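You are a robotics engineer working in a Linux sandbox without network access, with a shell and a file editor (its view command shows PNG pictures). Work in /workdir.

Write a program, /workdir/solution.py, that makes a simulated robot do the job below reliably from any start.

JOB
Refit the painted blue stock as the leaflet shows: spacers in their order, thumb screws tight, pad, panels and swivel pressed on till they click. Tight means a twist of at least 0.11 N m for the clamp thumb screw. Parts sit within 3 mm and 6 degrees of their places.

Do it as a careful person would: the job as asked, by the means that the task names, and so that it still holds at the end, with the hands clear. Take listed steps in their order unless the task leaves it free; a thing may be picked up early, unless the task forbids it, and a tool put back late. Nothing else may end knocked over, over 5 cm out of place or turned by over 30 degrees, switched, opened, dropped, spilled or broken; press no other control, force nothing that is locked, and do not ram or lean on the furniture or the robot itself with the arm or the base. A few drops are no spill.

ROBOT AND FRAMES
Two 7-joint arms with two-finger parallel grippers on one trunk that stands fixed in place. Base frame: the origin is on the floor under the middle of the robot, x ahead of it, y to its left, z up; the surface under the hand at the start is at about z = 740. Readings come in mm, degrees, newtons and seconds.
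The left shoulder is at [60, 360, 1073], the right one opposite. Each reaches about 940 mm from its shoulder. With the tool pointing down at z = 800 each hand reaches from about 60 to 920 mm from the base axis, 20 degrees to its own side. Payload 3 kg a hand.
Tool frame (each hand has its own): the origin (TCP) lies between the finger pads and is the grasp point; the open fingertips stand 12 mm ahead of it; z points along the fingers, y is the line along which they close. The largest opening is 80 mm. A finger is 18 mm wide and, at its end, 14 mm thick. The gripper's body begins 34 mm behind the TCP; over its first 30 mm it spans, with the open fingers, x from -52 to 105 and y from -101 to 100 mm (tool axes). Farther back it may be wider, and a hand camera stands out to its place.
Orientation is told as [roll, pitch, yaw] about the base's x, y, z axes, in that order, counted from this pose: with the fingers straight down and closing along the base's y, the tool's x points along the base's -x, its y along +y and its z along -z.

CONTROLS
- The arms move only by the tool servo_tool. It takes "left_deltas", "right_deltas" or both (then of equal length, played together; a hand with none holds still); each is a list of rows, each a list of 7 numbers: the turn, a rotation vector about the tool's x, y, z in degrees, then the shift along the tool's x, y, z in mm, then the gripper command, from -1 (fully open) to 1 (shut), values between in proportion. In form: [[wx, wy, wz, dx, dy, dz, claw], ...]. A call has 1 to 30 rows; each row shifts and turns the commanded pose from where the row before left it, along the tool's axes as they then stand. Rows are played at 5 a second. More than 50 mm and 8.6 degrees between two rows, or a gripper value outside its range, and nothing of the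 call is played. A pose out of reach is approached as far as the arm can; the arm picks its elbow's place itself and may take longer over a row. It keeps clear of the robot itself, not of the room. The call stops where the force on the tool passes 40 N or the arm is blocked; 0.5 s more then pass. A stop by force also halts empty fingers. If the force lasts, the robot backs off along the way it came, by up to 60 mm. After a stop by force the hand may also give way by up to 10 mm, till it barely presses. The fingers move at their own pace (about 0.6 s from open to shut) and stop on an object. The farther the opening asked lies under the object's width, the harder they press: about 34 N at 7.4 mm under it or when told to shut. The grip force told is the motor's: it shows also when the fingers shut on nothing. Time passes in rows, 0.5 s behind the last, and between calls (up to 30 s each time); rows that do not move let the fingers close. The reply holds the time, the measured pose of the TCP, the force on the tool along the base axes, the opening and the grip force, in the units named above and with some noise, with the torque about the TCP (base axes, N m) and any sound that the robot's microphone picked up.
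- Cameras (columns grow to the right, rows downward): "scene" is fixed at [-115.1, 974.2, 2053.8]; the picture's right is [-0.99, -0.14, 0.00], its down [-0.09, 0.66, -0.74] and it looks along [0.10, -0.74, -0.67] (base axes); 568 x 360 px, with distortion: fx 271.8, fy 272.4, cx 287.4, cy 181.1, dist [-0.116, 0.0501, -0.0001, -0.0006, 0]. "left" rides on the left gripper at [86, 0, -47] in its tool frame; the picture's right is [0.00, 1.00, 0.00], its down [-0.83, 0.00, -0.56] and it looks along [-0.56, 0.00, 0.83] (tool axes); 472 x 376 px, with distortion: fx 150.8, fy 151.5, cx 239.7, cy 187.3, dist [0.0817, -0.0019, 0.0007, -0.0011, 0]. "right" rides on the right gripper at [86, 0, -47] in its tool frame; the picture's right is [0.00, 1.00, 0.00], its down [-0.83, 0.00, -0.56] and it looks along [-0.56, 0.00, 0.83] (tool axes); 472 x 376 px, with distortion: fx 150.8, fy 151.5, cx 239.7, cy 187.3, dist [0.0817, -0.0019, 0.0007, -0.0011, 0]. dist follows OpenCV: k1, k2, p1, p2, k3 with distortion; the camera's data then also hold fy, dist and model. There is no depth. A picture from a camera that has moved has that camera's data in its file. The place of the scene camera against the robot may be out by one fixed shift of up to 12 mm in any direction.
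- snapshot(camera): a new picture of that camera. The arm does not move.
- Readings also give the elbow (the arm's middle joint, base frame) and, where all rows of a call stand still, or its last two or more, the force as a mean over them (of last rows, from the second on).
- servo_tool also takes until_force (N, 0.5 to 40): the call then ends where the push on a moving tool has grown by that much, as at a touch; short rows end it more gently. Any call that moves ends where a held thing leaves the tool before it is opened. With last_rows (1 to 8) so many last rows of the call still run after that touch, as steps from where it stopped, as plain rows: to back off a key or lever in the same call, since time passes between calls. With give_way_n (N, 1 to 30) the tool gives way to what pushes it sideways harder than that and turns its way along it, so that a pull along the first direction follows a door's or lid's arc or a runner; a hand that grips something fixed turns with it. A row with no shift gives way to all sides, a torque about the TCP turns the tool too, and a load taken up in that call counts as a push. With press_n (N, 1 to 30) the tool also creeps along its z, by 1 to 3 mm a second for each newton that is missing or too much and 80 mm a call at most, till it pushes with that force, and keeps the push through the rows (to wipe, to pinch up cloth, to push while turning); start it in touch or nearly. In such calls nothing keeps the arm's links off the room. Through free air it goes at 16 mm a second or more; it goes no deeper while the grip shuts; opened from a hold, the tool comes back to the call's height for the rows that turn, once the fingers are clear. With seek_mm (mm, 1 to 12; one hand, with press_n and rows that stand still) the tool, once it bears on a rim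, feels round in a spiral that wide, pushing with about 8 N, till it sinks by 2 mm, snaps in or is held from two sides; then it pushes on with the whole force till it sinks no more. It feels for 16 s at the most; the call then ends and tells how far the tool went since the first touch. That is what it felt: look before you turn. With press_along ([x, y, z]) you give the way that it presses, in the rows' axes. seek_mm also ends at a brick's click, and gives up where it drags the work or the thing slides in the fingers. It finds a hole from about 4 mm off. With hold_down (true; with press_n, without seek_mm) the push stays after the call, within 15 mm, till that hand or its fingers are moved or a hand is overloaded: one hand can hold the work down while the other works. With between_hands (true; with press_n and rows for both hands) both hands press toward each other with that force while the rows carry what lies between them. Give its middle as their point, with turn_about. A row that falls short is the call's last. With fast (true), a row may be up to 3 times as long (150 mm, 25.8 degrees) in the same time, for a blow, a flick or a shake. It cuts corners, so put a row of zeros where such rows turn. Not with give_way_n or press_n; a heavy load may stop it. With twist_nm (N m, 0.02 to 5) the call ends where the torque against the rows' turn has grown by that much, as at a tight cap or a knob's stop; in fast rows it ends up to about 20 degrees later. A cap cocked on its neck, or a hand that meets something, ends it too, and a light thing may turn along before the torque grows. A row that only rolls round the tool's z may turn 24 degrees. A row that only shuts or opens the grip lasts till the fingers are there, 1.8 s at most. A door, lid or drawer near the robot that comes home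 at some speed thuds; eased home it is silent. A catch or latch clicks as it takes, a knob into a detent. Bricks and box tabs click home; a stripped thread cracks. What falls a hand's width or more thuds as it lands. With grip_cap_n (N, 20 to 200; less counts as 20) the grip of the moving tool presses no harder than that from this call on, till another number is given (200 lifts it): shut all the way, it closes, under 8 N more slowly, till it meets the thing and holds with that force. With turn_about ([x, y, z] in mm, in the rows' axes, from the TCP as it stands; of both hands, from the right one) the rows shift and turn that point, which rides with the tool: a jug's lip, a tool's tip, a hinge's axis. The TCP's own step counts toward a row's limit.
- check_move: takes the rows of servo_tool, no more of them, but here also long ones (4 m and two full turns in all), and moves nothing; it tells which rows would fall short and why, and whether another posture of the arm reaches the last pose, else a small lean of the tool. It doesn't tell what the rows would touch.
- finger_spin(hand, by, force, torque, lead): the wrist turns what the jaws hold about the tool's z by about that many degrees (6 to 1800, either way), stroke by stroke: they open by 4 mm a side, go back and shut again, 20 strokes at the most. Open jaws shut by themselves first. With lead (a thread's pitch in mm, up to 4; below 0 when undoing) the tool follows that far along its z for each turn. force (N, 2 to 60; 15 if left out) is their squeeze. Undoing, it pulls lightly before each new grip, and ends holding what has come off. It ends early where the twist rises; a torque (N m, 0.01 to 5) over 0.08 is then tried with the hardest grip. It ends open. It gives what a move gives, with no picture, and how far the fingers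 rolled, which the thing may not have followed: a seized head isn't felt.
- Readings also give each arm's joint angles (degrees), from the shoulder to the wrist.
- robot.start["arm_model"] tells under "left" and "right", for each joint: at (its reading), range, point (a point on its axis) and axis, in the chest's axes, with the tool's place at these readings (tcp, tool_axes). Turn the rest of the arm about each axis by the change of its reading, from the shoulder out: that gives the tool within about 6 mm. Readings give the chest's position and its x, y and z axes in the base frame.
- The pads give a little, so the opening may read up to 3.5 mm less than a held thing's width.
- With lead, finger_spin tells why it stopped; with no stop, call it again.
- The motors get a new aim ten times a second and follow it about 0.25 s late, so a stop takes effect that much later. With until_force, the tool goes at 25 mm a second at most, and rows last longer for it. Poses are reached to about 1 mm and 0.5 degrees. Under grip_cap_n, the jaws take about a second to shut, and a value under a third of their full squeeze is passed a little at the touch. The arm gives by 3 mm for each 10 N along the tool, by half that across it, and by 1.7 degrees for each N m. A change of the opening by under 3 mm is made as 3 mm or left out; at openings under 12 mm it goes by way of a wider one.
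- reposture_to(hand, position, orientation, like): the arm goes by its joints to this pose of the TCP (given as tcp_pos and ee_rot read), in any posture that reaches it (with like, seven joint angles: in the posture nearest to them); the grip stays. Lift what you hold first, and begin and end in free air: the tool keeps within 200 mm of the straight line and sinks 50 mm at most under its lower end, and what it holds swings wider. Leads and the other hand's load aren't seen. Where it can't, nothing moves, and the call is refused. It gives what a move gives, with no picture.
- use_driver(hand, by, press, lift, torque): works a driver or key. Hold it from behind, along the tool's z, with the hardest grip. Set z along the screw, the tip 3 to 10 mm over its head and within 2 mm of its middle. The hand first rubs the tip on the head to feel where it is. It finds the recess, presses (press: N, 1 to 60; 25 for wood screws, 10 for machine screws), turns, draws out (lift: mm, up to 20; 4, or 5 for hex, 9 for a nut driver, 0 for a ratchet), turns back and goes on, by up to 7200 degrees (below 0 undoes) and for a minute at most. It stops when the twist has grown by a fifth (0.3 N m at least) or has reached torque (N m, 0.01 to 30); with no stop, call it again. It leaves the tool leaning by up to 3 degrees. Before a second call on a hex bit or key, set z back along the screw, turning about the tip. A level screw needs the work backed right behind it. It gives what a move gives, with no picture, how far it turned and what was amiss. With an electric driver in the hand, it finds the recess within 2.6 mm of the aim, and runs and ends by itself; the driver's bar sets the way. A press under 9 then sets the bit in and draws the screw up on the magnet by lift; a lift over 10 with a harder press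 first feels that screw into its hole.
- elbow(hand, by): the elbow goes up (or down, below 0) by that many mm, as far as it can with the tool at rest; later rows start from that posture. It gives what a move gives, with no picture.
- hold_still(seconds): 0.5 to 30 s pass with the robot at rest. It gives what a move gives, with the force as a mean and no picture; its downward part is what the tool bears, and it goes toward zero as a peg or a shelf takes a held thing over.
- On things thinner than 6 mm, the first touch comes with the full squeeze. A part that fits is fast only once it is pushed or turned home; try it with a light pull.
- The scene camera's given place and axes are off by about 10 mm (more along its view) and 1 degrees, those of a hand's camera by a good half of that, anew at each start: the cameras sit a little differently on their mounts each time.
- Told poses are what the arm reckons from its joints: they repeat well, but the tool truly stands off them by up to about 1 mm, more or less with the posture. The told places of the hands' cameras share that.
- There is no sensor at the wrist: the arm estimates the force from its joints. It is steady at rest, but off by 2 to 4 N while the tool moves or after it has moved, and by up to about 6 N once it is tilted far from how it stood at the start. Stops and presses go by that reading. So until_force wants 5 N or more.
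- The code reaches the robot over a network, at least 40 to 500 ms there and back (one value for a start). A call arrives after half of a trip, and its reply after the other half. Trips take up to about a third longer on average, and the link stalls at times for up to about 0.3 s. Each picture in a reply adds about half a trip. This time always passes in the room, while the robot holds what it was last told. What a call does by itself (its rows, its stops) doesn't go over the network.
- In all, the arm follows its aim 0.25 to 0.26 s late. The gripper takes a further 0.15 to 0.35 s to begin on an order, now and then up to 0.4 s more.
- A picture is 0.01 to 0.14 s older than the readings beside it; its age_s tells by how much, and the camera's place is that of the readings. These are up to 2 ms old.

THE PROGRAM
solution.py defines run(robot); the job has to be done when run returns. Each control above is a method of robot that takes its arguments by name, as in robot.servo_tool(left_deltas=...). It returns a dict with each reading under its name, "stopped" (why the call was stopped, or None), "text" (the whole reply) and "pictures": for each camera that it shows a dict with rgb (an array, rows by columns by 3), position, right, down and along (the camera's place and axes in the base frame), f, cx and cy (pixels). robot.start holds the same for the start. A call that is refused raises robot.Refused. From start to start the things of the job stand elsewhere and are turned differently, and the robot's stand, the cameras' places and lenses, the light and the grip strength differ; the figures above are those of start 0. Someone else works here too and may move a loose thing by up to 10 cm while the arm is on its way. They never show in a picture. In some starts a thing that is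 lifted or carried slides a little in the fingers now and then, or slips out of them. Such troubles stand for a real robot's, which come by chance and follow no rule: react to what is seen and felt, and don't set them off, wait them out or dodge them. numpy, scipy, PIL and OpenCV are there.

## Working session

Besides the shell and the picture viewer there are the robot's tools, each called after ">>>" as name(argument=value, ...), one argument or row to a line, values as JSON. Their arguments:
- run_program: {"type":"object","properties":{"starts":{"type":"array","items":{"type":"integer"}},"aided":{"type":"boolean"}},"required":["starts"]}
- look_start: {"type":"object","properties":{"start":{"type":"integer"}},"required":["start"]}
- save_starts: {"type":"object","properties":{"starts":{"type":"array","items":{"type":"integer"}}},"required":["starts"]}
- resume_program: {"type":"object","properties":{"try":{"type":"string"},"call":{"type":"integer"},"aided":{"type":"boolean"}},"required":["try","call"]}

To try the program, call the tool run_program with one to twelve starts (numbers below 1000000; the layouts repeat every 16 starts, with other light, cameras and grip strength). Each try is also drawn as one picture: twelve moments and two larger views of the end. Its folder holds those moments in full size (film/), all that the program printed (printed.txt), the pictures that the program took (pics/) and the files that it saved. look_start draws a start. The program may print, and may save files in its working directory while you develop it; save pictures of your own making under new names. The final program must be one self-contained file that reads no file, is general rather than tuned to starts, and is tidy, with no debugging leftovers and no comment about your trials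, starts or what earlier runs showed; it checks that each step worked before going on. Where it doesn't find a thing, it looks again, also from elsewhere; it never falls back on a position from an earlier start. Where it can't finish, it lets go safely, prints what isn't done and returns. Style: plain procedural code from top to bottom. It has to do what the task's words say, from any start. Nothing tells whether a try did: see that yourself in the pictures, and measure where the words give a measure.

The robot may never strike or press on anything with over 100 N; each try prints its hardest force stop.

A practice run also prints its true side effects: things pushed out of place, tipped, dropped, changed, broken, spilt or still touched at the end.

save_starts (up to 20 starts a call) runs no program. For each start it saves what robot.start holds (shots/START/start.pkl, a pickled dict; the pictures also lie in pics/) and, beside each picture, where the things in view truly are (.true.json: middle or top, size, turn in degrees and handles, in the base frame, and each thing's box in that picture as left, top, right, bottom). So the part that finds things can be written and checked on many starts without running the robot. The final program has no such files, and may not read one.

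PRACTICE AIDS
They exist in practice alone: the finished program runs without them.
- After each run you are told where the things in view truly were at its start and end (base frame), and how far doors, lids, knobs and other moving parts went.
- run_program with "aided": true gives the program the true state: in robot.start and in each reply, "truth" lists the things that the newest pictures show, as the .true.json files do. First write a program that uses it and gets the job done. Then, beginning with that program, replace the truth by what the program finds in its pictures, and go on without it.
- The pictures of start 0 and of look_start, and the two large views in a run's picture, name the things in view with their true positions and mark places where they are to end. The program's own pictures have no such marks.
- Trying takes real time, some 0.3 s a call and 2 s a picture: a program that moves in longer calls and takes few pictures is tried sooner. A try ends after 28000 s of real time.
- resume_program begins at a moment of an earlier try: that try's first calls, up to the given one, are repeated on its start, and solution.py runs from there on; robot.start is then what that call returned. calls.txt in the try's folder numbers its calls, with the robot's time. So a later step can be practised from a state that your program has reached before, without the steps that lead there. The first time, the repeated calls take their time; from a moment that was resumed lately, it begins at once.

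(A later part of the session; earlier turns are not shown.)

```bash
cd /workdir && wc -l src/* && cat mkall.sh opt.sh lg.sh && cat src/f_plan*
```

```text
   73 src/a_head.py
  151 src/b_motion.py
  175 src/c_vision.py
  140 src/d_shapes.py
  210 src/e_scene.py
  336 src/f_plan.py
  198 src/g_look.py
  140 src/h_handle.py
  246 src/i_seat.py
  116 src/j_run.py
 1785 total
#!/bin/sh
cd /workdir; cat src/[a-j]_*.py "$@" > solution.py; python3 -m pyflakes solution.py 2>/dev/null | head; python3 -c "import ast;ast.parse(open('solution.py').read())"
#!/bin/sh
# usage: opt.sh 'python lines'  -> builds traced solution with options
cd /workdir; ./mkall.sh dev/trace.py; python3 - "$1" <<'P'
import sys
s=open('/workdir/solution.py').read().replace('#OPT', sys.argv[1]); open('/workdir/solution.py','w').write(s)
P
#!/bin/sh
d=$(ls -d /workdir/runs/*start$1/ | tail -1); cut -c1-${2:-200} ${d}log.txt


# ---------------------------------------------------------------- keeping clear

CELL = 2.0
LOOSE_TOP = 791.0
WRIST_RANGE = (-195.0, 100.0)
REACH, STEEPEST = 808.0, 54.0
BUTT_ZONE = box((-200, 125), (-268, -160), (BOARD,))
COMB_ZONE = box((-240, -40), (-150, 0), (BOARD,))


def enter(heights, piece):
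    """Raises a height map to the top of a convex piece given in the bench frame."""
    hull = cv2.convexHull(((piece[:, :2] - CORNER) / CELL).astype(np.float32))
    layer = cv2.fillConvexPoly(np.zeros_like(heights), np.round(hull * 8).astype(np.int32), piece[:, 2].max(), shift=3)
    np.maximum(heights, layer, out=heights)


def height_map(*left_out):
    heights = np.full((EXTENT[::-1] / CELL).astype(int), TABLE, np.float32)
    fixed = [(dict(pieces=[WORK_BOARD, *FIXTURES, *NEIGHBOUR]), S["bench"]), (dict(pieces=LEAFLET), S["leaflet"])]
    for shape, pose in fixed + standing(*left_out):
        for piece in shape["pieces"]:
            enter(heights, on_bench(at(pose, piece)))
    return heights


def widened(heights, margin):
    size = 2 * round(margin / CELL) + 1
    return cv2.dilate(heights, cv2.getStructuringElement(cv2.MORPH_ELLIPSE, (size, size)))


def margin_maps(*left_out):
    """Height maps from roomy to tight, each with the cost of needing it."""
    heights = height_map(*left_out)
    return [(widened(heights, 8), 0.0), (widened(heights, 4), 3.0), (widened(heights, 2), 7.0), (heights, 14.0)]


def under(heights, pose, points):
    """The map's values under points that ride on a pose, and the points' own heights."""
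    local = at(chain(inverse(S["bench"]), pose), points)
    cells = np.clip(np.round((local[:, :2] - CORNER) / CELL), 0, EXTENT / CELL - 1).astype(int)
    return heights[cells[:, 1], cells[:, 0]], local[:, 2]


def clearance(heights, pose, points):
    below, own = under(heights, pose, points)
    return (own - below).min()


def from_shoulder(hand, pose):
    return at(pose, vec(0, 0, -215)) - vec(60, 360 * SIDE[hand], 1073)


def wrist_angle(hand, pose, yaw):
    """Rough reading of the last joint for a pose whose yaw is counted without wrapping."""
    return SIDE[hand] * (yaw - heading(from_shoulder(hand, pose)))


def unwrapped_yaw(hand, pose, near=np.mean(WRIST_RANGE)):
    yaw = lean_and_yaw(pose[1])[1]
    return min((yaw - 360, yaw, yaw + 360), key=lambda y: abs(wrist_angle(hand, pose, y) - near))


def strain(hand, pose):
    """Cost of a tool pose for the arm: infinite where it is likely out of reach."""
    lean = math.degrees(math.acos(np.clip(-pose[1][2, 2], -1, 1)))
    reach = np.linalg.norm(from_shoulder(hand, pose))
    if lean > STEEPEST or reach > REACH:
        return math.inf
    wrist = wrist_angle(hand, pose, unwrapped_yaw(hand, pose))
    spare = min(wrist - WRIST_RANGE[0], WRIST_RANGE[1] - wrist)
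    return lean / 12 + max(0, reach - 760) / 10 + max(0, 60 - spare) / 15 if spare > 0 else math.inf


def awkwardness(maps, hand, pose, points):
    """Cost of a tool pose among the things on the bench: infinite where the hand does not fit."""
    cost = strain(hand, pose)
    if cost == math.inf or clearance(maps[-1][0], pose, points) < 0.7:
        return math.inf
    cost += 12 * sum(np.linalg.norm(pose[0] - bump) < 6 for bump in S["bumps"])
    return cost + next(extra for heights, extra in maps if clearance(heights, pose, points) >= 0.7)


def route(hand, start, yaw, end):
    """Poses from start, whose unwrapped yaw is given, to end, with the wrist turning its free way."""
    turned = unwrapped_yaw(hand, end) - yaw
    leans = lean_and_yaw(start[1])[0], lean_and_yaw(end[1])[0]
    count = max(1, math.ceil(abs(turned) / 40))
    return [(start[0] + share * (end[0] - start[0]),
             upright(yaw + share * turned, *(leans[0] + share * (leans[1] - leans[0]))[:2]))
            for share in np.arange(count + 1) / count]


def present_yaw(hand):
    return unwrapped_yaw(hand, S["command"][hand], S["reply"][hand + "_joint angles"][6])


def free_height(hand, poses, jaws):
    """Height of the TCP at which the hand and its load pass over everything along these poses."""
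    heights = np.maximum(widened(height_map(), 14), LOOSE_TOP)
    points = hand_points(jaws, S["jaws"][hand])
    if hand in S["held"]:
        name, held = S["held"][hand][:2]
        points = np.vstack([points, at(held, PARTS[name]["hull"])])
    between = list(poses)
    for a, b in zip(poses, poses[1:]):
        count = math.ceil(np.linalg.norm(b[0] - a[0]) / 20) + 3
        between += [(a[0] + (b[0] - a[0]) * i / count, turn(angle_of(b[1] @ a[1].T) * i / count) @ a[1]) for i in range(count)]
    return max(pose[0][2] + 12 - clearance(heights, pose, points) for pose in between)


def raised(pose, height):
    return vec(*pose[0][:2], max(pose[0][2], height)), pose[1]


def reachable(hand, poses):
    """Asks the robot whether the arm can visit these poses in turn, coming from above."""
    path, yaw = [S["command"][hand]], present_yaw(hand)
    for pose in poses:
        path += route(hand, raised(path[-1], 860), yaw, raised(pose, 860)) + [pose]
        yaw = unwrapped_yaw(hand, pose)
    rows = [r for a, b in zip(path, path[1:]) for r in rows_between(hand, a, b, 300.0, 60.0)]
    return S["robot"].check_move(**{hand + "_deltas": rows[:30]})["text"].startswith("every row")


def travel(hand, p, R, jaws=None):
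    """Goes through the free air over the bench to a pose, or to the lowest safe place above it."""
    end = (np.asarray(p, float), R)
    jaws = S["jaws"][hand] if jaws is None else jaws
    pace = 25.0 if hand in S["held"] else 45.0
    across = route(hand, S["command"][hand], present_yaw(hand), end)
    height = free_height(hand, across, jaws)
    across, end = [raised(pose, height) for pose in across], raised(end, free_height(hand, [end], jaws))
    stopped = across[0][0][2] > tool(hand)[0][2] + 2 and move(hand, across[0][0], S["command"][hand][1], step=pace)
    stopped = stopped or move(hand, across[-1][0], R, jaws, pace, via=across[1:-1])
    if not stopped and np.linalg.norm(tool(hand)[0] - end[0]) > 2:
        stopped = move(hand, *end, step=pace)
    if stopped:
        check_grip(hand)
        raise Trouble("the %s arm was stopped on its way" % hand)
    if np.linalg.norm(tool(hand)[0] - end[0]) > 4 or np.linalg.norm(angle_of(R.T @ tool(hand)[1])) > 3:
        raise Trouble("the %s arm does not reach" % hand)


def lower(hand, p, R, jaws=None):
    """Travels to above a pose and sinks to it, ready to stop at a touch."""
    travel(hand, p, R, jaws)
    if settle(hand, p, R, guard=9, step=5):
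        raise Trouble("the %s hand met something on its way down" % hand)


def park(hand):
    if abs(tool(hand)[0][1] - 500 * SIDE[hand]) > 5 or tool(hand)[0][2] < 980:
        travel(hand, vec(450, 500 * SIDE[hand], 1000), upright())


# ---------------------------------------------------------------- choosing grips

def twins(name, pose):
    """The poses in which a symmetric part looks the same."""
    return [pose] + [(pose[0], pose[1] @ spin) for spin in PARTS[name]["spins"]]


def grasps(name):
    """Ways to hold a part: the tool's pose in the part's axes, the hand's points, a cost, and whether it suits the seat."""
    shape = PARTS[name]
    if "grasps" not in shape:
        shape["grasps"] = []
        screw = shape["kind"] == "screw"
        cants = (0, -7, 7, -14, 14) if shape["kind"] == "panel" else (0,)
        angles = np.arange(-180, 180, 7.5) if screw else np.arange(-45, 46, 7.5)
        spares = (19, 12) if shape["kind"] in ("plate", "cheek") else (14, 8)
        for (across, centre, width, cost), spare in itertools.product(shape["grips"], spares):
            points, by_faces = hand_points(width + spare, width), across[2] > 0.5
            down, backs = (np.cross(across, Y), (19.5,)) if by_faces else (-Z, (-2, 0, 2, 4, 6))
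            for side, angle, cant, back in itertools.product((1, -1), angles, cants, backs):
                y = side * across
                z = turn(-angle * y) @ down
                R = np.c_[np.cross(y, z), y, z] @ turn(cant * X)
                pose = (centre - back * R[:, 2], R)
                shallow = back + width / 2 * math.sin(math.radians(abs(cant)))
                risk = 0 if screw else abs(angle) / 6 + 3 * max(0, shallow - 4)
                if (screw or shallow <= 6) and at(inverse(pose), shape["points"])[:, 2].min() > -31:
                    shape["grasps"].append(dict(
                        pose=pose, width=width, jaws=width + spare, points=points, cant=cant,
                        cost=cost + abs(back) + abs(cant) / 2 + risk + 1.5 * (spares[0] - spare),
                        final=shape["angles"][0] <= angle <= shape["angles"][1] and abs(cant) < 10 and not by_faces))
    return shape["grasps"]


def ranked(maps, hand, pose, choices, extra=lambda grasp: 0.0):
    """The grasps that can be taken on a part in this pose, as (cost, grasp), the cheapest first."""
    costs = []
    for grasp in choices:
        tool_pose = chain(pose, grasp["pose"])
        if abs(tool_pose[1][2, 1]) < 0.5 and tool_pose[1][2, 2] < -0.5:
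            cost = grasp["cost"] + awkwardness(maps, hand, tool_pose, grasp["points"])
            costs.append((cost + extra(grasp) if cost < math.inf else cost, grasp))
    return sorted((entry for entry in costs if entry[0] < math.inf), key=lambda entry: entry[0])


def deliveries(maps, hand, name, grip_pose, points):
    """For a part held thus, the tool poses that put it into its seat, as (cost, pose), the cheapest first."""
    costs = []
    for p, R in twins(name, seat(name)):
        tool_pose = chain((p, R), grip_pose)
        letting_go = tool_pose[0] + S["stock"][1] @ PARTS[name]["clear"], tool_pose[1]
        costs.append((awkwardness(maps, hand, letting_go, points), tool_pose))
    return sorted((entry for entry in costs if entry[0] < math.inf), key=lambda entry: entry[0])


def final_grasps(maps, hand, name):
    """The grasps with which a part can be put into its seat, each with the best tool pose there."""
    found = [(grasp, deliveries(maps, hand, name, grasp["pose"], grasp["points"])) for grasp in grasps(name) if grasp["final"]]
    return [dict(grasp, cost=grasp["cost"] + ways[0][0], delivery=ways[0][1]) for grasp, ways in found if ways]


def direct_grasp(hand, name):
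    maps, pose = margin_maps(name), S["poses"][name]
    for cost, grasp in ranked(maps, hand, pose, final_grasps(maps, hand, name))[:12]:
        if reachable(hand, [chain(pose, grasp["pose"]), grasp["delivery"]]):
            return grasp
    return None


def free_floor(heights, name):
    """For each cell, how far it is from anything but bare board outside the zones where the hands have yet to work."""
    taken = heights.copy()
    for zone in zones_to_keep(name):
        enter(taken, zone + Z)
    return cv2.distanceTransform((taken == BOARD).astype(np.uint8), cv2.DIST_L2, 3) * CELL


def zones_to_keep(name):
    butt = [BUTT_ZONE] if "recoil pad" not in S["done"] else []
    return butt + ([COMB_ZONE] if name != "cheek rest" and SCREWS[1] not in S["done"] else [])


def relocation(hand, name, away):
    """A grasp and a free place on the board from which the part can be taken straight to its seat."""
    shape, pose = PARTS[name], S["poses"][name]
    maps = margin_maps(name)
    first = [dict(grasp, cost=cost) for cost, grasp in ranked(maps, hand, pose, grasps(name))[:60]]
    second, floor = final_grasps(margin_maps(*loose()), hand, name), free_floor(maps[-1][0], name)
    rest = shape.get("rest", np.eye(3))
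    height = BOARD - (shape["points"] @ rest.T)[:, 2].min()
    places = []
    for x, y, yaw in itertools.product(range(-180, 100, 20), range(-480, 350, 25), range(0, 360, 45)):
        place = bench(vec(x, y, height), turn(yaw * Z) @ rest)
        distance = np.linalg.norm(place[0] - pose[0])
        may_roll_off = shape["kind"] == "screw" and from_the_edge(place[0]) < 30
        if distance >= away and not may_roll_off and under(floor, place, shape["hull"])[0].min() > 8:
            places.append(((distance + np.linalg.norm(place[0] - seat(name)[0])) / 80, place))
    plans = []
    for cost, place in sorted(places, key=lambda entry: entry[0])[:300 if first else 0]:
        onward = ranked(maps, hand, place, second)
        for there, grasp in ranked(maps, hand, place, first)[:1] if onward else ():
            plans.append((cost + there + onward[0][0], grasp, place))
        if len(plans) >= 40:
            break
    for _, grasp, place in sorted(plans, key=lambda plan: plan[0])[:12]:
        if reachable(hand, [chain(pose, grasp["pose"]), chain(place, grasp["pose"])]):
            return grasp, place
    return None


def on_its_lugs(maps, name, pose):
    """The pose of a panel that has tipped onto a long edge once it is level again, if it has the room; else the pose."""
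    p, R = pose
    foot = p - 8 * R[:, 2]
    level = vec(foot[0], foot[1], floor_under(foot) + 8), turn(heading(R[:, 0]) * Z)
    tipped = name == "carbon panel" and abs(R[2, 0]) > 0.25 and foot[2] < floor_under(foot) + 3
    return level if tipped and clearance(maps[2][0], level, PARTS[name]["points"]) > -1 else pose


def cheapest_stroke(hand, plans):
    """Of (cost, tool pose, shift, the part's pose afterwards), the cheapest that the arm can do, without its cost."""
    for _, pose, by, after in sorted((plan for plan in plans if plan[0] < math.inf), key=lambda plan: plan[0])[:12]:
        if reachable(hand, [pose, (pose[0] + by, pose[1])]):
            return pose, by, after
    return None


def levelling_stroke(hand, name):
    """A slanting stroke of the shut fingertips that presses a tipped panel's raised edge down."""
    maps, normal = margin_maps(name), S["poses"][name][1][:, 2]
    level = on_its_lugs(maps, name, S["poses"][name])
    if normal @ level[1][:, 2] > 0.99 or not ranked(maps, hand, level, grasps(name)):
        return None
    uphill = -unit(normal * vec(1, 1, 0))
    end, by = level[0] + 6 * uphill + 20.2 * Z, 18 * uphill - 10 * Z
    turns = [upright(heading(uphill) + yaw) for yaw in range(0, 360, 90)]
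    return cheapest_stroke(hand, [(awkwardness(maps, hand, (end, R), hand_points(0)), (end - by, R), by, level) for R in turns])


def pushing_stroke(hand, name):
    """A level stroke of the shut fingertips that pushes a part to where the fingers can get at it."""
    shape, (p, R) = PARTS[name], S["poses"][name]
    maps, plans = margin_maps(name), []
    allowed = np.maximum(*under(maps[1][0], (p, R), shape["hull"]))
    for angle in range(0, 360, 15):
        for length in range(10, 260, 10):
            by = S["bench"][1] @ turn(angle * Z) @ X * length
            x, y, _ = on_bench(p + by)
            if (under(maps[-1][0], (p + by, R), shape["hull"])[0] > allowed).any() or min(x - TABLE_FRONT, y - TABLE_END) < 40:
                break
            after = on_its_lugs(maps, name, (p + by, R))
            onward = (length < 30 or length % 30 == 0) and ranked(maps[:2], hand, after, grasps(name)[::3])
            if onward:
                stroke = by + 10 * unit(by)
                plans += [(cost + onward[0][0] / 4 + length / 15, pose, stroke, (p + by, R))
                          for cost, pose in pushers(maps, hand, at((p, R), shape["pieces"][0]), stroke)]
                break
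    return cheapest_stroke(hand, plans)


def pushers(maps, hand, body, by):
    """Tool poses in which the shut fingertips stand behind a body and fit all along a shift, as (cost, pose)."""
    way, points, middle, found = unit(by), hand_points(0), body.mean(0), []
    along = (body - middle) @ way
    behind, rear = middle + (along.min() - 5) * way, body[along < along.min() + 2]
    highest = min(max(middle[2], rear[:, 2].mean() - 3), body[:, 2].max() - 4)
    turns = itertools.product(range(0, 360, 90), (0, 14, -14), (0, 12, -12), (0, 7, 11, -7, -16))
    for (yaw, skew, roll, pitch), aside in itertools.product(turns, (0, 6, -6)):
        R = upright(heading(way) + yaw + skew, roll, pitch)
        tips = points[points[:, 2] > 14.5 - np.ptp(body[:, 2])] @ R.T
        p = behind + aside * np.cross(way, Z) - (tips @ way).max() * way - 10 * R[:, 2]
        p[2] = highest - tips[:, 2].min()
        path = [p + share * by for share in np.linspace(0, 1, 8)]
        if strain(hand, (p, R)) < math.inf and all(clearance(maps[-1][0], (place, R), points) > 1.5 for place in path):
            drop = min(clearance(maps[-1][0], (place, R), points) for place in path) - 1.5
            cost = max(awkwardness(maps, hand, (place - drop * Z, R), points) for place in path)
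            found.append((cost + abs(aside) / 2 + abs(skew) / 3, (p - drop * Z, R)))
    return found
```

```bash
cd /workdir && cat src/a_head.py src/b_motion.py src/d_shapes.py
```

```text
"""Refits the blue butt stock: spacers, pad, cheek rest, thumb screws, panels and swivel.

Lengths are in mm. A pose is a pair (position, rotation matrix). The bench frame has the axes of
the stock and its origin on the floor under the place where the stock is first found.
"""
import itertools
import math

import cv2
import numpy as np
from scipy.spatial.transform import Rotation

X, Y, Z = np.eye(3)
DOWN = np.diag([-1.0, 1.0, -1.0])
HANDS = ("left", "right")
SIDE = {"left": 1.0, "right": -1.0}
S = {}


class Trouble(Exception):
    """A step did not work; it may be tried again."""


# ---------------------------------------------------------------- geometry

def vec(*values):
    return np.array(values, float)


def unit(v):
    return v / np.linalg.norm(v)


def turn(vector):
    """Rotation matrix of a rotation vector given in degrees."""
    return Rotation.from_rotvec(np.radians(vector)).as_matrix()


def angle_of(R):
    return np.degrees(Rotation.from_matrix(R).as_rotvec())


def heading(v):
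    return math.degrees(math.atan2(v[1], v[0]))


def wrap(angle):
    return (angle + 180.0) % 360.0 - 180.0


def upright(yaw=0.0, roll=0.0, pitch=0.0):
    """Tool pointing down with this yaw, then leant about the x and the y axis."""
    return turn(vec(roll, pitch, 0)) @ turn(yaw * Z) @ DOWN


def lean_and_yaw(R):
    """Splits a tool rotation into a lean (rotation vector) and a yaw."""
    axis = np.cross(-Z, R[:, 2])
    size = np.linalg.norm(axis)
    lean = axis / max(size, 1e-9) * math.degrees(math.atan2(size, -R[2, 2]))
    return lean, heading((turn(-lean) @ R @ DOWN)[:, 0])


def at(pose, points):
    return pose[0] + np.asarray(points, float) @ pose[1].T


def chain(a, b):
    return at(a, b[0]), a[1] @ b[1]


def inverse(pose):
    return -pose[1].T @ pose[0], pose[1].T


# ---------------------------------------------------------------- moving the arms

STIFFNESS = 2.2


def call(name, **arguments):
    S["reply"] = getattr(S["robot"], name)(**arguments)
    S["clicks"] += any(line.startswith("heard") and ("snap" in line or "click" in line)
                       for line in S["reply"]["text"].split("\n"))
    return S["reply"]


def tool(hand):
    reply = S["reply"]
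    R = Rotation.from_euler("xyz", reply[hand + "_ee_rot"], degrees=True).as_matrix()
    return np.array(reply[hand + "_tcp_pos"], float), R @ DOWN


def force(hand):
    return np.array(S["reply"][hand + "_ft_force"], float)


def opening(hand):
    return S["reply"][hand + "_grip_width"]


def other(hand):
    return HANDS[hand == "left"]


def take_pose_as_aim(hand):
    S["command"][hand] = S["aim"][hand] = tool(hand)


def row(hand, spin=(0, 0, 0), shift=(0, 0, 0)):
    return [*map(float, spin), *map(float, shift), float(np.clip(1 - S["jaws"][hand] / 40, -1, 1))]


def rows_between(hand, start, end, step, spin=8.0):
    whole = angle_of(start[1].T @ end[1])
    count = max(1, math.ceil(max(np.linalg.norm(end[0] - start[0]) / step, np.linalg.norm(whole) / spin)))
    shift = (end[0] - start[0]) / count
    return [row(hand, whole / count, (start[1] @ turn(whole * i / count)).T @ shift) for i in range(count)]


def move(hand, p, R=None, jaws=None, step=45.0, guard=None, rest=0, via=()):
    """Moves along straight lines; with guard it ends at a touch. Returns whether it was stopped."""
    start = S["command"][hand]
    p = np.asarray(p, float)
    R = S["aim"][hand][1] if R is None else R
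    if jaws is not None:
        S["jaws"][hand] = jaws
    poses = [start, *via, (p, R)]
    rows = [r for a, b in zip(poses, poses[1:]) for r in rows_between(hand, a, b, step)] + [row(hand)] * rest
    extra = {"until_force": guard} if guard else {}
    for first in range(0, len(rows), 30):
        stopped = call("servo_tool", **{hand + "_deltas": rows[first:first + 30]}, **extra)["stopped"]
        if stopped:
            break
    now = tool(hand)
    if stopped:
        way = p - start[0]
        gentle = guard and "changed by" in stopped and not via and np.linalg.norm(angle_of(start[1].T @ R)) < 1.5
        reached = start[0] + way * ((now[0] - start[0]) @ way) / max(way @ way, 1e-9)
        S["command"][hand] = (reached, R) if gentle else now
        S["aim"][hand] = (S["command"][hand][0], R if gentle else now[1])
        return True
    miss, twist = now[0] - p, angle_of(R.T @ now[1])
    far = np.linalg.norm(miss) > 1.5 or np.linalg.norm(twist) > 1.5
    share = 1.0 if far else 0.5
    S["command"][hand] = (p + share * miss, R @ turn(share * twist))
    S["aim"][hand] = (p, R)
    return False


def shift(hand, by, **options):
    return move(hand, S["aim"][hand][0] + by, **options)


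def settle(hand, p, R=None, **options):
    """Moves, then corrects the small miss that is left. Returns whether it was stopped."""
    stopped = move(hand, p, R, **options)
    for _ in range(4):
        now = tool(hand)
        twist = np.linalg.norm(angle_of(S["aim"][hand][1].T @ now[1]))
        if stopped or (np.abs(now[0] - p).max() < 0.45 and twist < 0.35):
            break
        stopped = move(hand, p, guard=options.get("guard"))
    return stopped


def feel(hand, by, limit=5.0, step=1.5):
    """Creeps on until a touch; the aim then lies where the tool has got to. Returns how far that is."""
    start, R = S["aim"][hand]
    shift(hand, by, step=step, guard=limit)
    went = (tool(hand)[0] - start) @ unit(by)
    S["aim"][hand] = (start + went * unit(by), R)
    return went


def press(hand, way, newtons, **options):
    R = S["aim"][hand][1]
    call("servo_tool", **{hand + "_deltas": [row(hand)] * 3}, press_n=newtons,
         press_along=[float(v) for v in R.T @ way], **options)
    S["aim"][hand] = (tool(hand)[0], R)
    S["command"][hand] = (tool(hand)[0] + way * newtons / STIFFNESS, R)


def shift_both(left, right, step=3.0):
    count = max(1, math.ceil(max(np.linalg.norm(left), np.linalg.norm(right)) / step))
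    rows = {}
    for hand, by in zip(HANDS, (left, right)):
        p, R = S["command"][hand]
        rows[hand + "_deltas"] = [row(hand, shift=R.T @ by / count)] * count + [row(hand)] * 2
        S["command"][hand] = S["aim"][hand] = (p + by, R)
    if call("servo_tool", **rows)["stopped"]:
        raise Trouble("the two hands were stopped")


def both_places():
    return np.array([tool(hand)[0] for hand in HANDS])


def both_forces():
    return np.array([force(hand) for hand in HANDS])


def settle_both(goals, across):
    """Brings both hands to their goals and leaves their squeeze, along across, as it is."""
    for attempt in range(5):
        misses = goals - both_places()
        misses += np.outer((misses @ across).mean() - misses @ across, across)
        if attempt and np.abs(misses).max() < 0.45:
            break
        shift_both(*misses)


def grip(hand, jaws):
    S["jaws"][hand] = jaws
    call("servo_tool", **{hand + "_deltas": [row(hand)]})
    return opening(hand)


def check_grip(hand):
    if hand in S["held"]:
        name, _, width, _ = S["held"][hand]
        if "left the tool" in (S["reply"]["stopped"] or "") or abs(opening(hand) - width) > 3:
            S["held"][hand][2] = math.inf
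            raise Trouble("the %s has slipped" % name)


# ---------------------------------------------------------------- shapes
# A part's axes are those of the stock once the part is seated. Its "tint" is the least of some mixes of
# red, green, blue and a constant, the colours taken against the board's beige; in it the part is bright.
# A grip is a closing axis, a place for the TCP, the width there and a cost.

def box(x, y, z):
    return np.array([(a, b, c) for a in x for b in y for c in z], float)


def skin(x, y, z, spacing):
    """Points on the faces of a box."""
    grids = [np.linspace(low, high, math.ceil((high - low) / spacing) + 1) for low, high in (x, y, z)]
    points = box(*grids)
    return points[(np.isin(points[:, 0], x) | np.isin(points[:, 1], y) | np.isin(points[:, 2], z))]


def slab(length, width, radius, layers):
    """Convex body over a rounded rectangle; layers are pairs of height and inset."""
    arc = np.radians(np.linspace(0, 90, 5))
    return np.vstack([np.c_[sx * (length / 2 - radius + (radius - inset) * np.cos(arc)),
                            sy * (width / 2 - radius + (radius - inset) * np.sin(arc)), np.full(5, z)]
                      for z, inset in layers for sx in (-1, 1) for sy in (-1, 1)])


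def rod(start, end, radius):
    start, end = vec(*start), vec(*end)
    way = unit(end - start)
    across = unit(np.cross(way, X if abs(way[0]) < 0.7 else Y))
    ring = [radius * turn(way * angle) @ across for angle in range(0, 360, 24)]
    return np.vstack([start + ring, end + ring])


def prism(corners, low, high):
    return np.array([(x, y, z) for x, y in corners for z in (low, high)], float)


def shape_of(pieces, tint, contrast=0.15, unseen=(), **more):
    points = np.vstack([*pieces, *unseen])
    return dict(pieces=pieces, tint=tint, contrast=contrast, points=points,
                hull=skin(*zip(points.min(0), points.max(0)), 9), **more)


TABLE, BOARD, AXIS, TOP = 740.0, 752.0, 785.0, 804.0
COOL = ((-1.05, 0.0, 0.85, 0.0),)
DARK = ((-1.05, 0.0, 0.42, 0.21), (0.9, 0.0, -0.7, 0.03))
STEEL = ((-1.05, 0.0, 0.85, 0.0), (0.9, 0.0, -0.7, 0.1))
ON_EDGE = turn(90 * X)

OUTLINE = np.array([
    (68.4, -166.7), (-64.9, -166.9), (-64.8, -142.2), (-45.1, -138.8), (-45.1, -10.5), (-61.6, -6.9), (-60.3, 30.3),
    (-56.1, 33.7), (-25.2, 29.6), (-7.4, 40.7), (-4.9, 48.9), (-6.4, 64.9), (-12.5, 70.9), (-46.4, 85.1),
    (-67.3, 114.5), (-68.5, 166.6), (-36.2, 166.4), (-33.3, 137.7), (-6.3, 123.5), (56.1, 128.0), (61.7, 123.4),
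    (59.1, 68.7), (47.5, 41.8)])
BUTT, COMB, ROD_TIPS, ROD_MIDDLE = -167.5, -45.7, -205.0, 1.8
STOCK = shape_of(
    [prism(OUTLINE[list(corners)], -19, 19) for corners in
     ((0, 1, 2, 3), (0, 3, 4, 8, 9, 22), (4, 5, 6, 7, 8), (9, 10, 11, 12, 18, 19, 20, 21, 22), (12, 13, 14, 17, 18),
      (14, 15, 16, 17))] + [rod((ROD_MIDDLE + x, BUTT, 0), (ROD_MIDDLE + x, ROD_TIPS, 0), 3) for x in (-37.5, 37.5)],
    COOL, 0.25, outline=np.c_[OUTLINE, np.full(len(OUTLINE), 18.5)])


def plate(width, layers, tint, contrast, colour, seat, home):
    grips = [(Y, (x, 0, 20), width - 0.8, abs(x) / 3) for x in (0, -20, 20)]
    return shape_of([slab(134, 38.5, 15, layers) @ ON_EDGE], tint, contrast, kind="plate", colour=colour, grips=grips,
                    angles=(0, 0), spins=[], seat=(ROD_MIDDLE, seat, 0), clear=-25 * Y, thickness=width,
                    home=(9, home, 771.5))


def thumb_screw(y):
    pieces = [slab(25.6, 25.6, 12.8, ((-5.8, 0), (3.8, 0), (5.8, 2))),
              rod((0, 0, -6), (0, 0, -14), 6.2), rod((0, 0, -14), (0, 0, -30.8), 2.7)]
    by_rim = [(turn(yaw * Z) @ Y, (0, 0, 0), 25.5, min(abs(yaw), 20) / 4) for yaw in (0, 8, -8, 16, -16, 60, -60)]
    by_faces = [(Z, (0, 0, 0), 11, 0), (turn(-23 * Y) @ Z, (1.5, 0, -3.6), 11, 1)]
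    return shape_of(pieces, DARK, kind="screw", colour="dark", angles=(-8, 53), seat=(-25.7, y, 35.7), clear=5.5 * Z,
                    grips=by_rim + by_faces, spins=[turn(yaw * Z) for yaw in range(30, 360, 30)], rest=turn(-67 * Y))


SPACER = ((-3.8, 0), (3.8, 0))
SPACERS = ("white spacer", "grey spacer", "orange spacer")
SCREWS = ("first thumb screw", "second thumb screw")
PARTS = {
    SPACERS[0]: dict(plate(8, SPACER, ((-0.4, 0.0, 0.9, 0.0),), 0.15, "white", BUTT - 4, -407),
                     lit=box((-52, 52), (-3, 3), (19,))),
    SPACERS[1]: plate(8, SPACER, COOL, 0.1, "grey", BUTT - 12, -302),
    SPACERS[2]: plate(8, SPACER, ((1.05, -0.96, -0.25, 0.0),), 0.15, "orange", BUTT - 20, -354.5),
    "recoil pad": plate(25.5, ((-12.6, 3), (-8.6, 0), (12.6, 0)), DARK, 0.15, "dark", BUTT - 37, -460.5),
    "cheek rest": shape_of(
        [np.vstack([box((x,), (-59.5, 59.5), (-z, z)) for x, z in ((16, 17.7), (0, 17.7), (-12.3, 11.5), (-14.5, 2))]),
         rod((16, -39, 0), (63.3, -39, 0), 3.9), rod((16, 39, 0), (63.3, 39, 0), 3.9)],
        COOL, unseen=[box((0, 16), (-59, 59), (-19, 19))], kind="cheek", colour="blue", angles=(0, 0),
        grips=[(X, (0.75, y, 4), 30.6, abs(y) / 3) for y in (0, -15, 15)],
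        spins=[], seat=(COMB - 16, -74.5, 0), clear=-35 * X),
    SCREWS[0]: thumb_screw(-35.5),
    SCREWS[1]: thumb_screw(-113.5),
    "rubber panel": shape_of(
        [slab(58, 38, 12, ((0, 3), (3, 0), (9, 0), (12.2, 3)))], DARK, unseen=[box((-20, 20), (-3, 3), (-8,))],
        kind="panel", colour="dark", thickness=12, angles=(-30, 30),
        grips=[(X, (0, y, 12), 56.5, abs(y) / 2) for y in (0, -8, 8)] + [(Y, (x, 0, 12), 37, 3 + abs(x) / 4) for x in (0, -13, 13)],
        spins=[turn(180 * Z)], seat=(24.0, 98.4, 19), clear=3.5 * Z),
    "carbon panel": shape_of(
        [slab(32, 110, 7.5, ((3.5, 0), (7.8, 0), (9.2, 1.5)))], DARK,
        unseen=[box((-3, 3), (-38, 38), (-8,)), box((-16, 16), (-55, 55), (0,))], kind="panel", colour="dark",
        thickness=9, angles=(-23, 23), grips=[(X, (0, y, 11.5), 31, abs(y) / 6) for y in (0, -15, 15, -30, 30)],
        spins=[turn(180 * Z)], seat=(24.3, -47.5, 19), clear=3.5 * Z),
    "swivel": shape_of(
        [rod((0, 0, 5), (0, 0, 7.2), 7), rod((0, -14.5, 25), (0, 14.5, 25), 1.9)], STEEL, 0.1,
        unseen=[rod((0, 0, -15.5), (0, 0, 5), 5), box((-2, 2), (-19, 19), (12, 22))], kind="swivel", colour="grey",
        angles=(0, 0), grips=[(turn(facet * Z) @ X, (0, 0, 8.5), 12.8, 0) for facet in (11.25, -11.25)],
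        spins=[turn(180 * Z)], seat=(32.3, -144.4, 25.5), clear=0 * Z, home=(-157, 202.5, 779.5))}

WORK_BOARD = box((-200, 108), (-502, 356), (TABLE, BOARD))
FIXTURES = [box((-172, -142), (182, 337), (BOARD, 772)), box((-72, -21), (266, 288), (BOARD, 764)),
            box((43, 64), (227, 328), (BOARD, 764)), box((-111, -99), (-393, -291), (BOARD, 764))]
FIXTURES += [box((-36, 54), (y - 13, y + 13), (BOARD, 764)) for y in (-302, -354.5, -407)]
PEGS = [rod((x, y, BOARD), (x, y, 788), 7.5)
        for x, y in ((-70, 14), (-77, 152), (-53, 174), (34, 133), (70, 97), (73, -140))]
NEIGHBOUR = [box((14, 330), (376, 700), (TABLE, 753)), box((60, 330), (425, 700), (TABLE, 800)),
             box((200, 330), (385, 700), (TABLE, 920))]
LEAFLET = [box((8 * i, 260), (-222, 222), (TABLE, TABLE + 11 * i + 6)) for i in range(25)]

GRIPPER_ROW = 335
CAMERA, SIGHT = vec(86, 0, -47), vec(-0.562, 0, 0.827)
FINGER = np.vstack([skin((-9, 9), (0, 14), (-3, 12.5), 4.7), skin((-10, 10), (0, 21), (-15, -9), 7),
                    skin((-13, 13), (0, 33), (-35, -25), 9)])
HAND_BODY = np.vstack([skin((-32, 32), (-101, 101), (-70, -33), 10), skin((-56, -25), (-18, 18), (-80, -43), 10),
                       skin((31, 108), (-18, 18), (-83, -33), 10), skin((-45, 45), (-90, 50), (-230, -110), 25)])


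def finger_pieces(jaws):
    """The fingers as the hand's camera sees them."""
    tip = box((-9, 9), (0, 14), (-12, 12.5))
    link = np.vstack([box((-10, 10), (0, 17), (-8,)), box((-16, 16), (0, 45), (-35,))])
    return [(piece + Y * jaws / 2) * vec(1, side, 1) for piece in (tip, link) for side in (-1, 1)]


def hand_points(*openings):
    fingers = np.vstack([FINGER + Y * jaws / 2 for jaws in openings])
    return np.vstack([fingers, fingers * vec(1, -1, 1), HAND_BODY])
```

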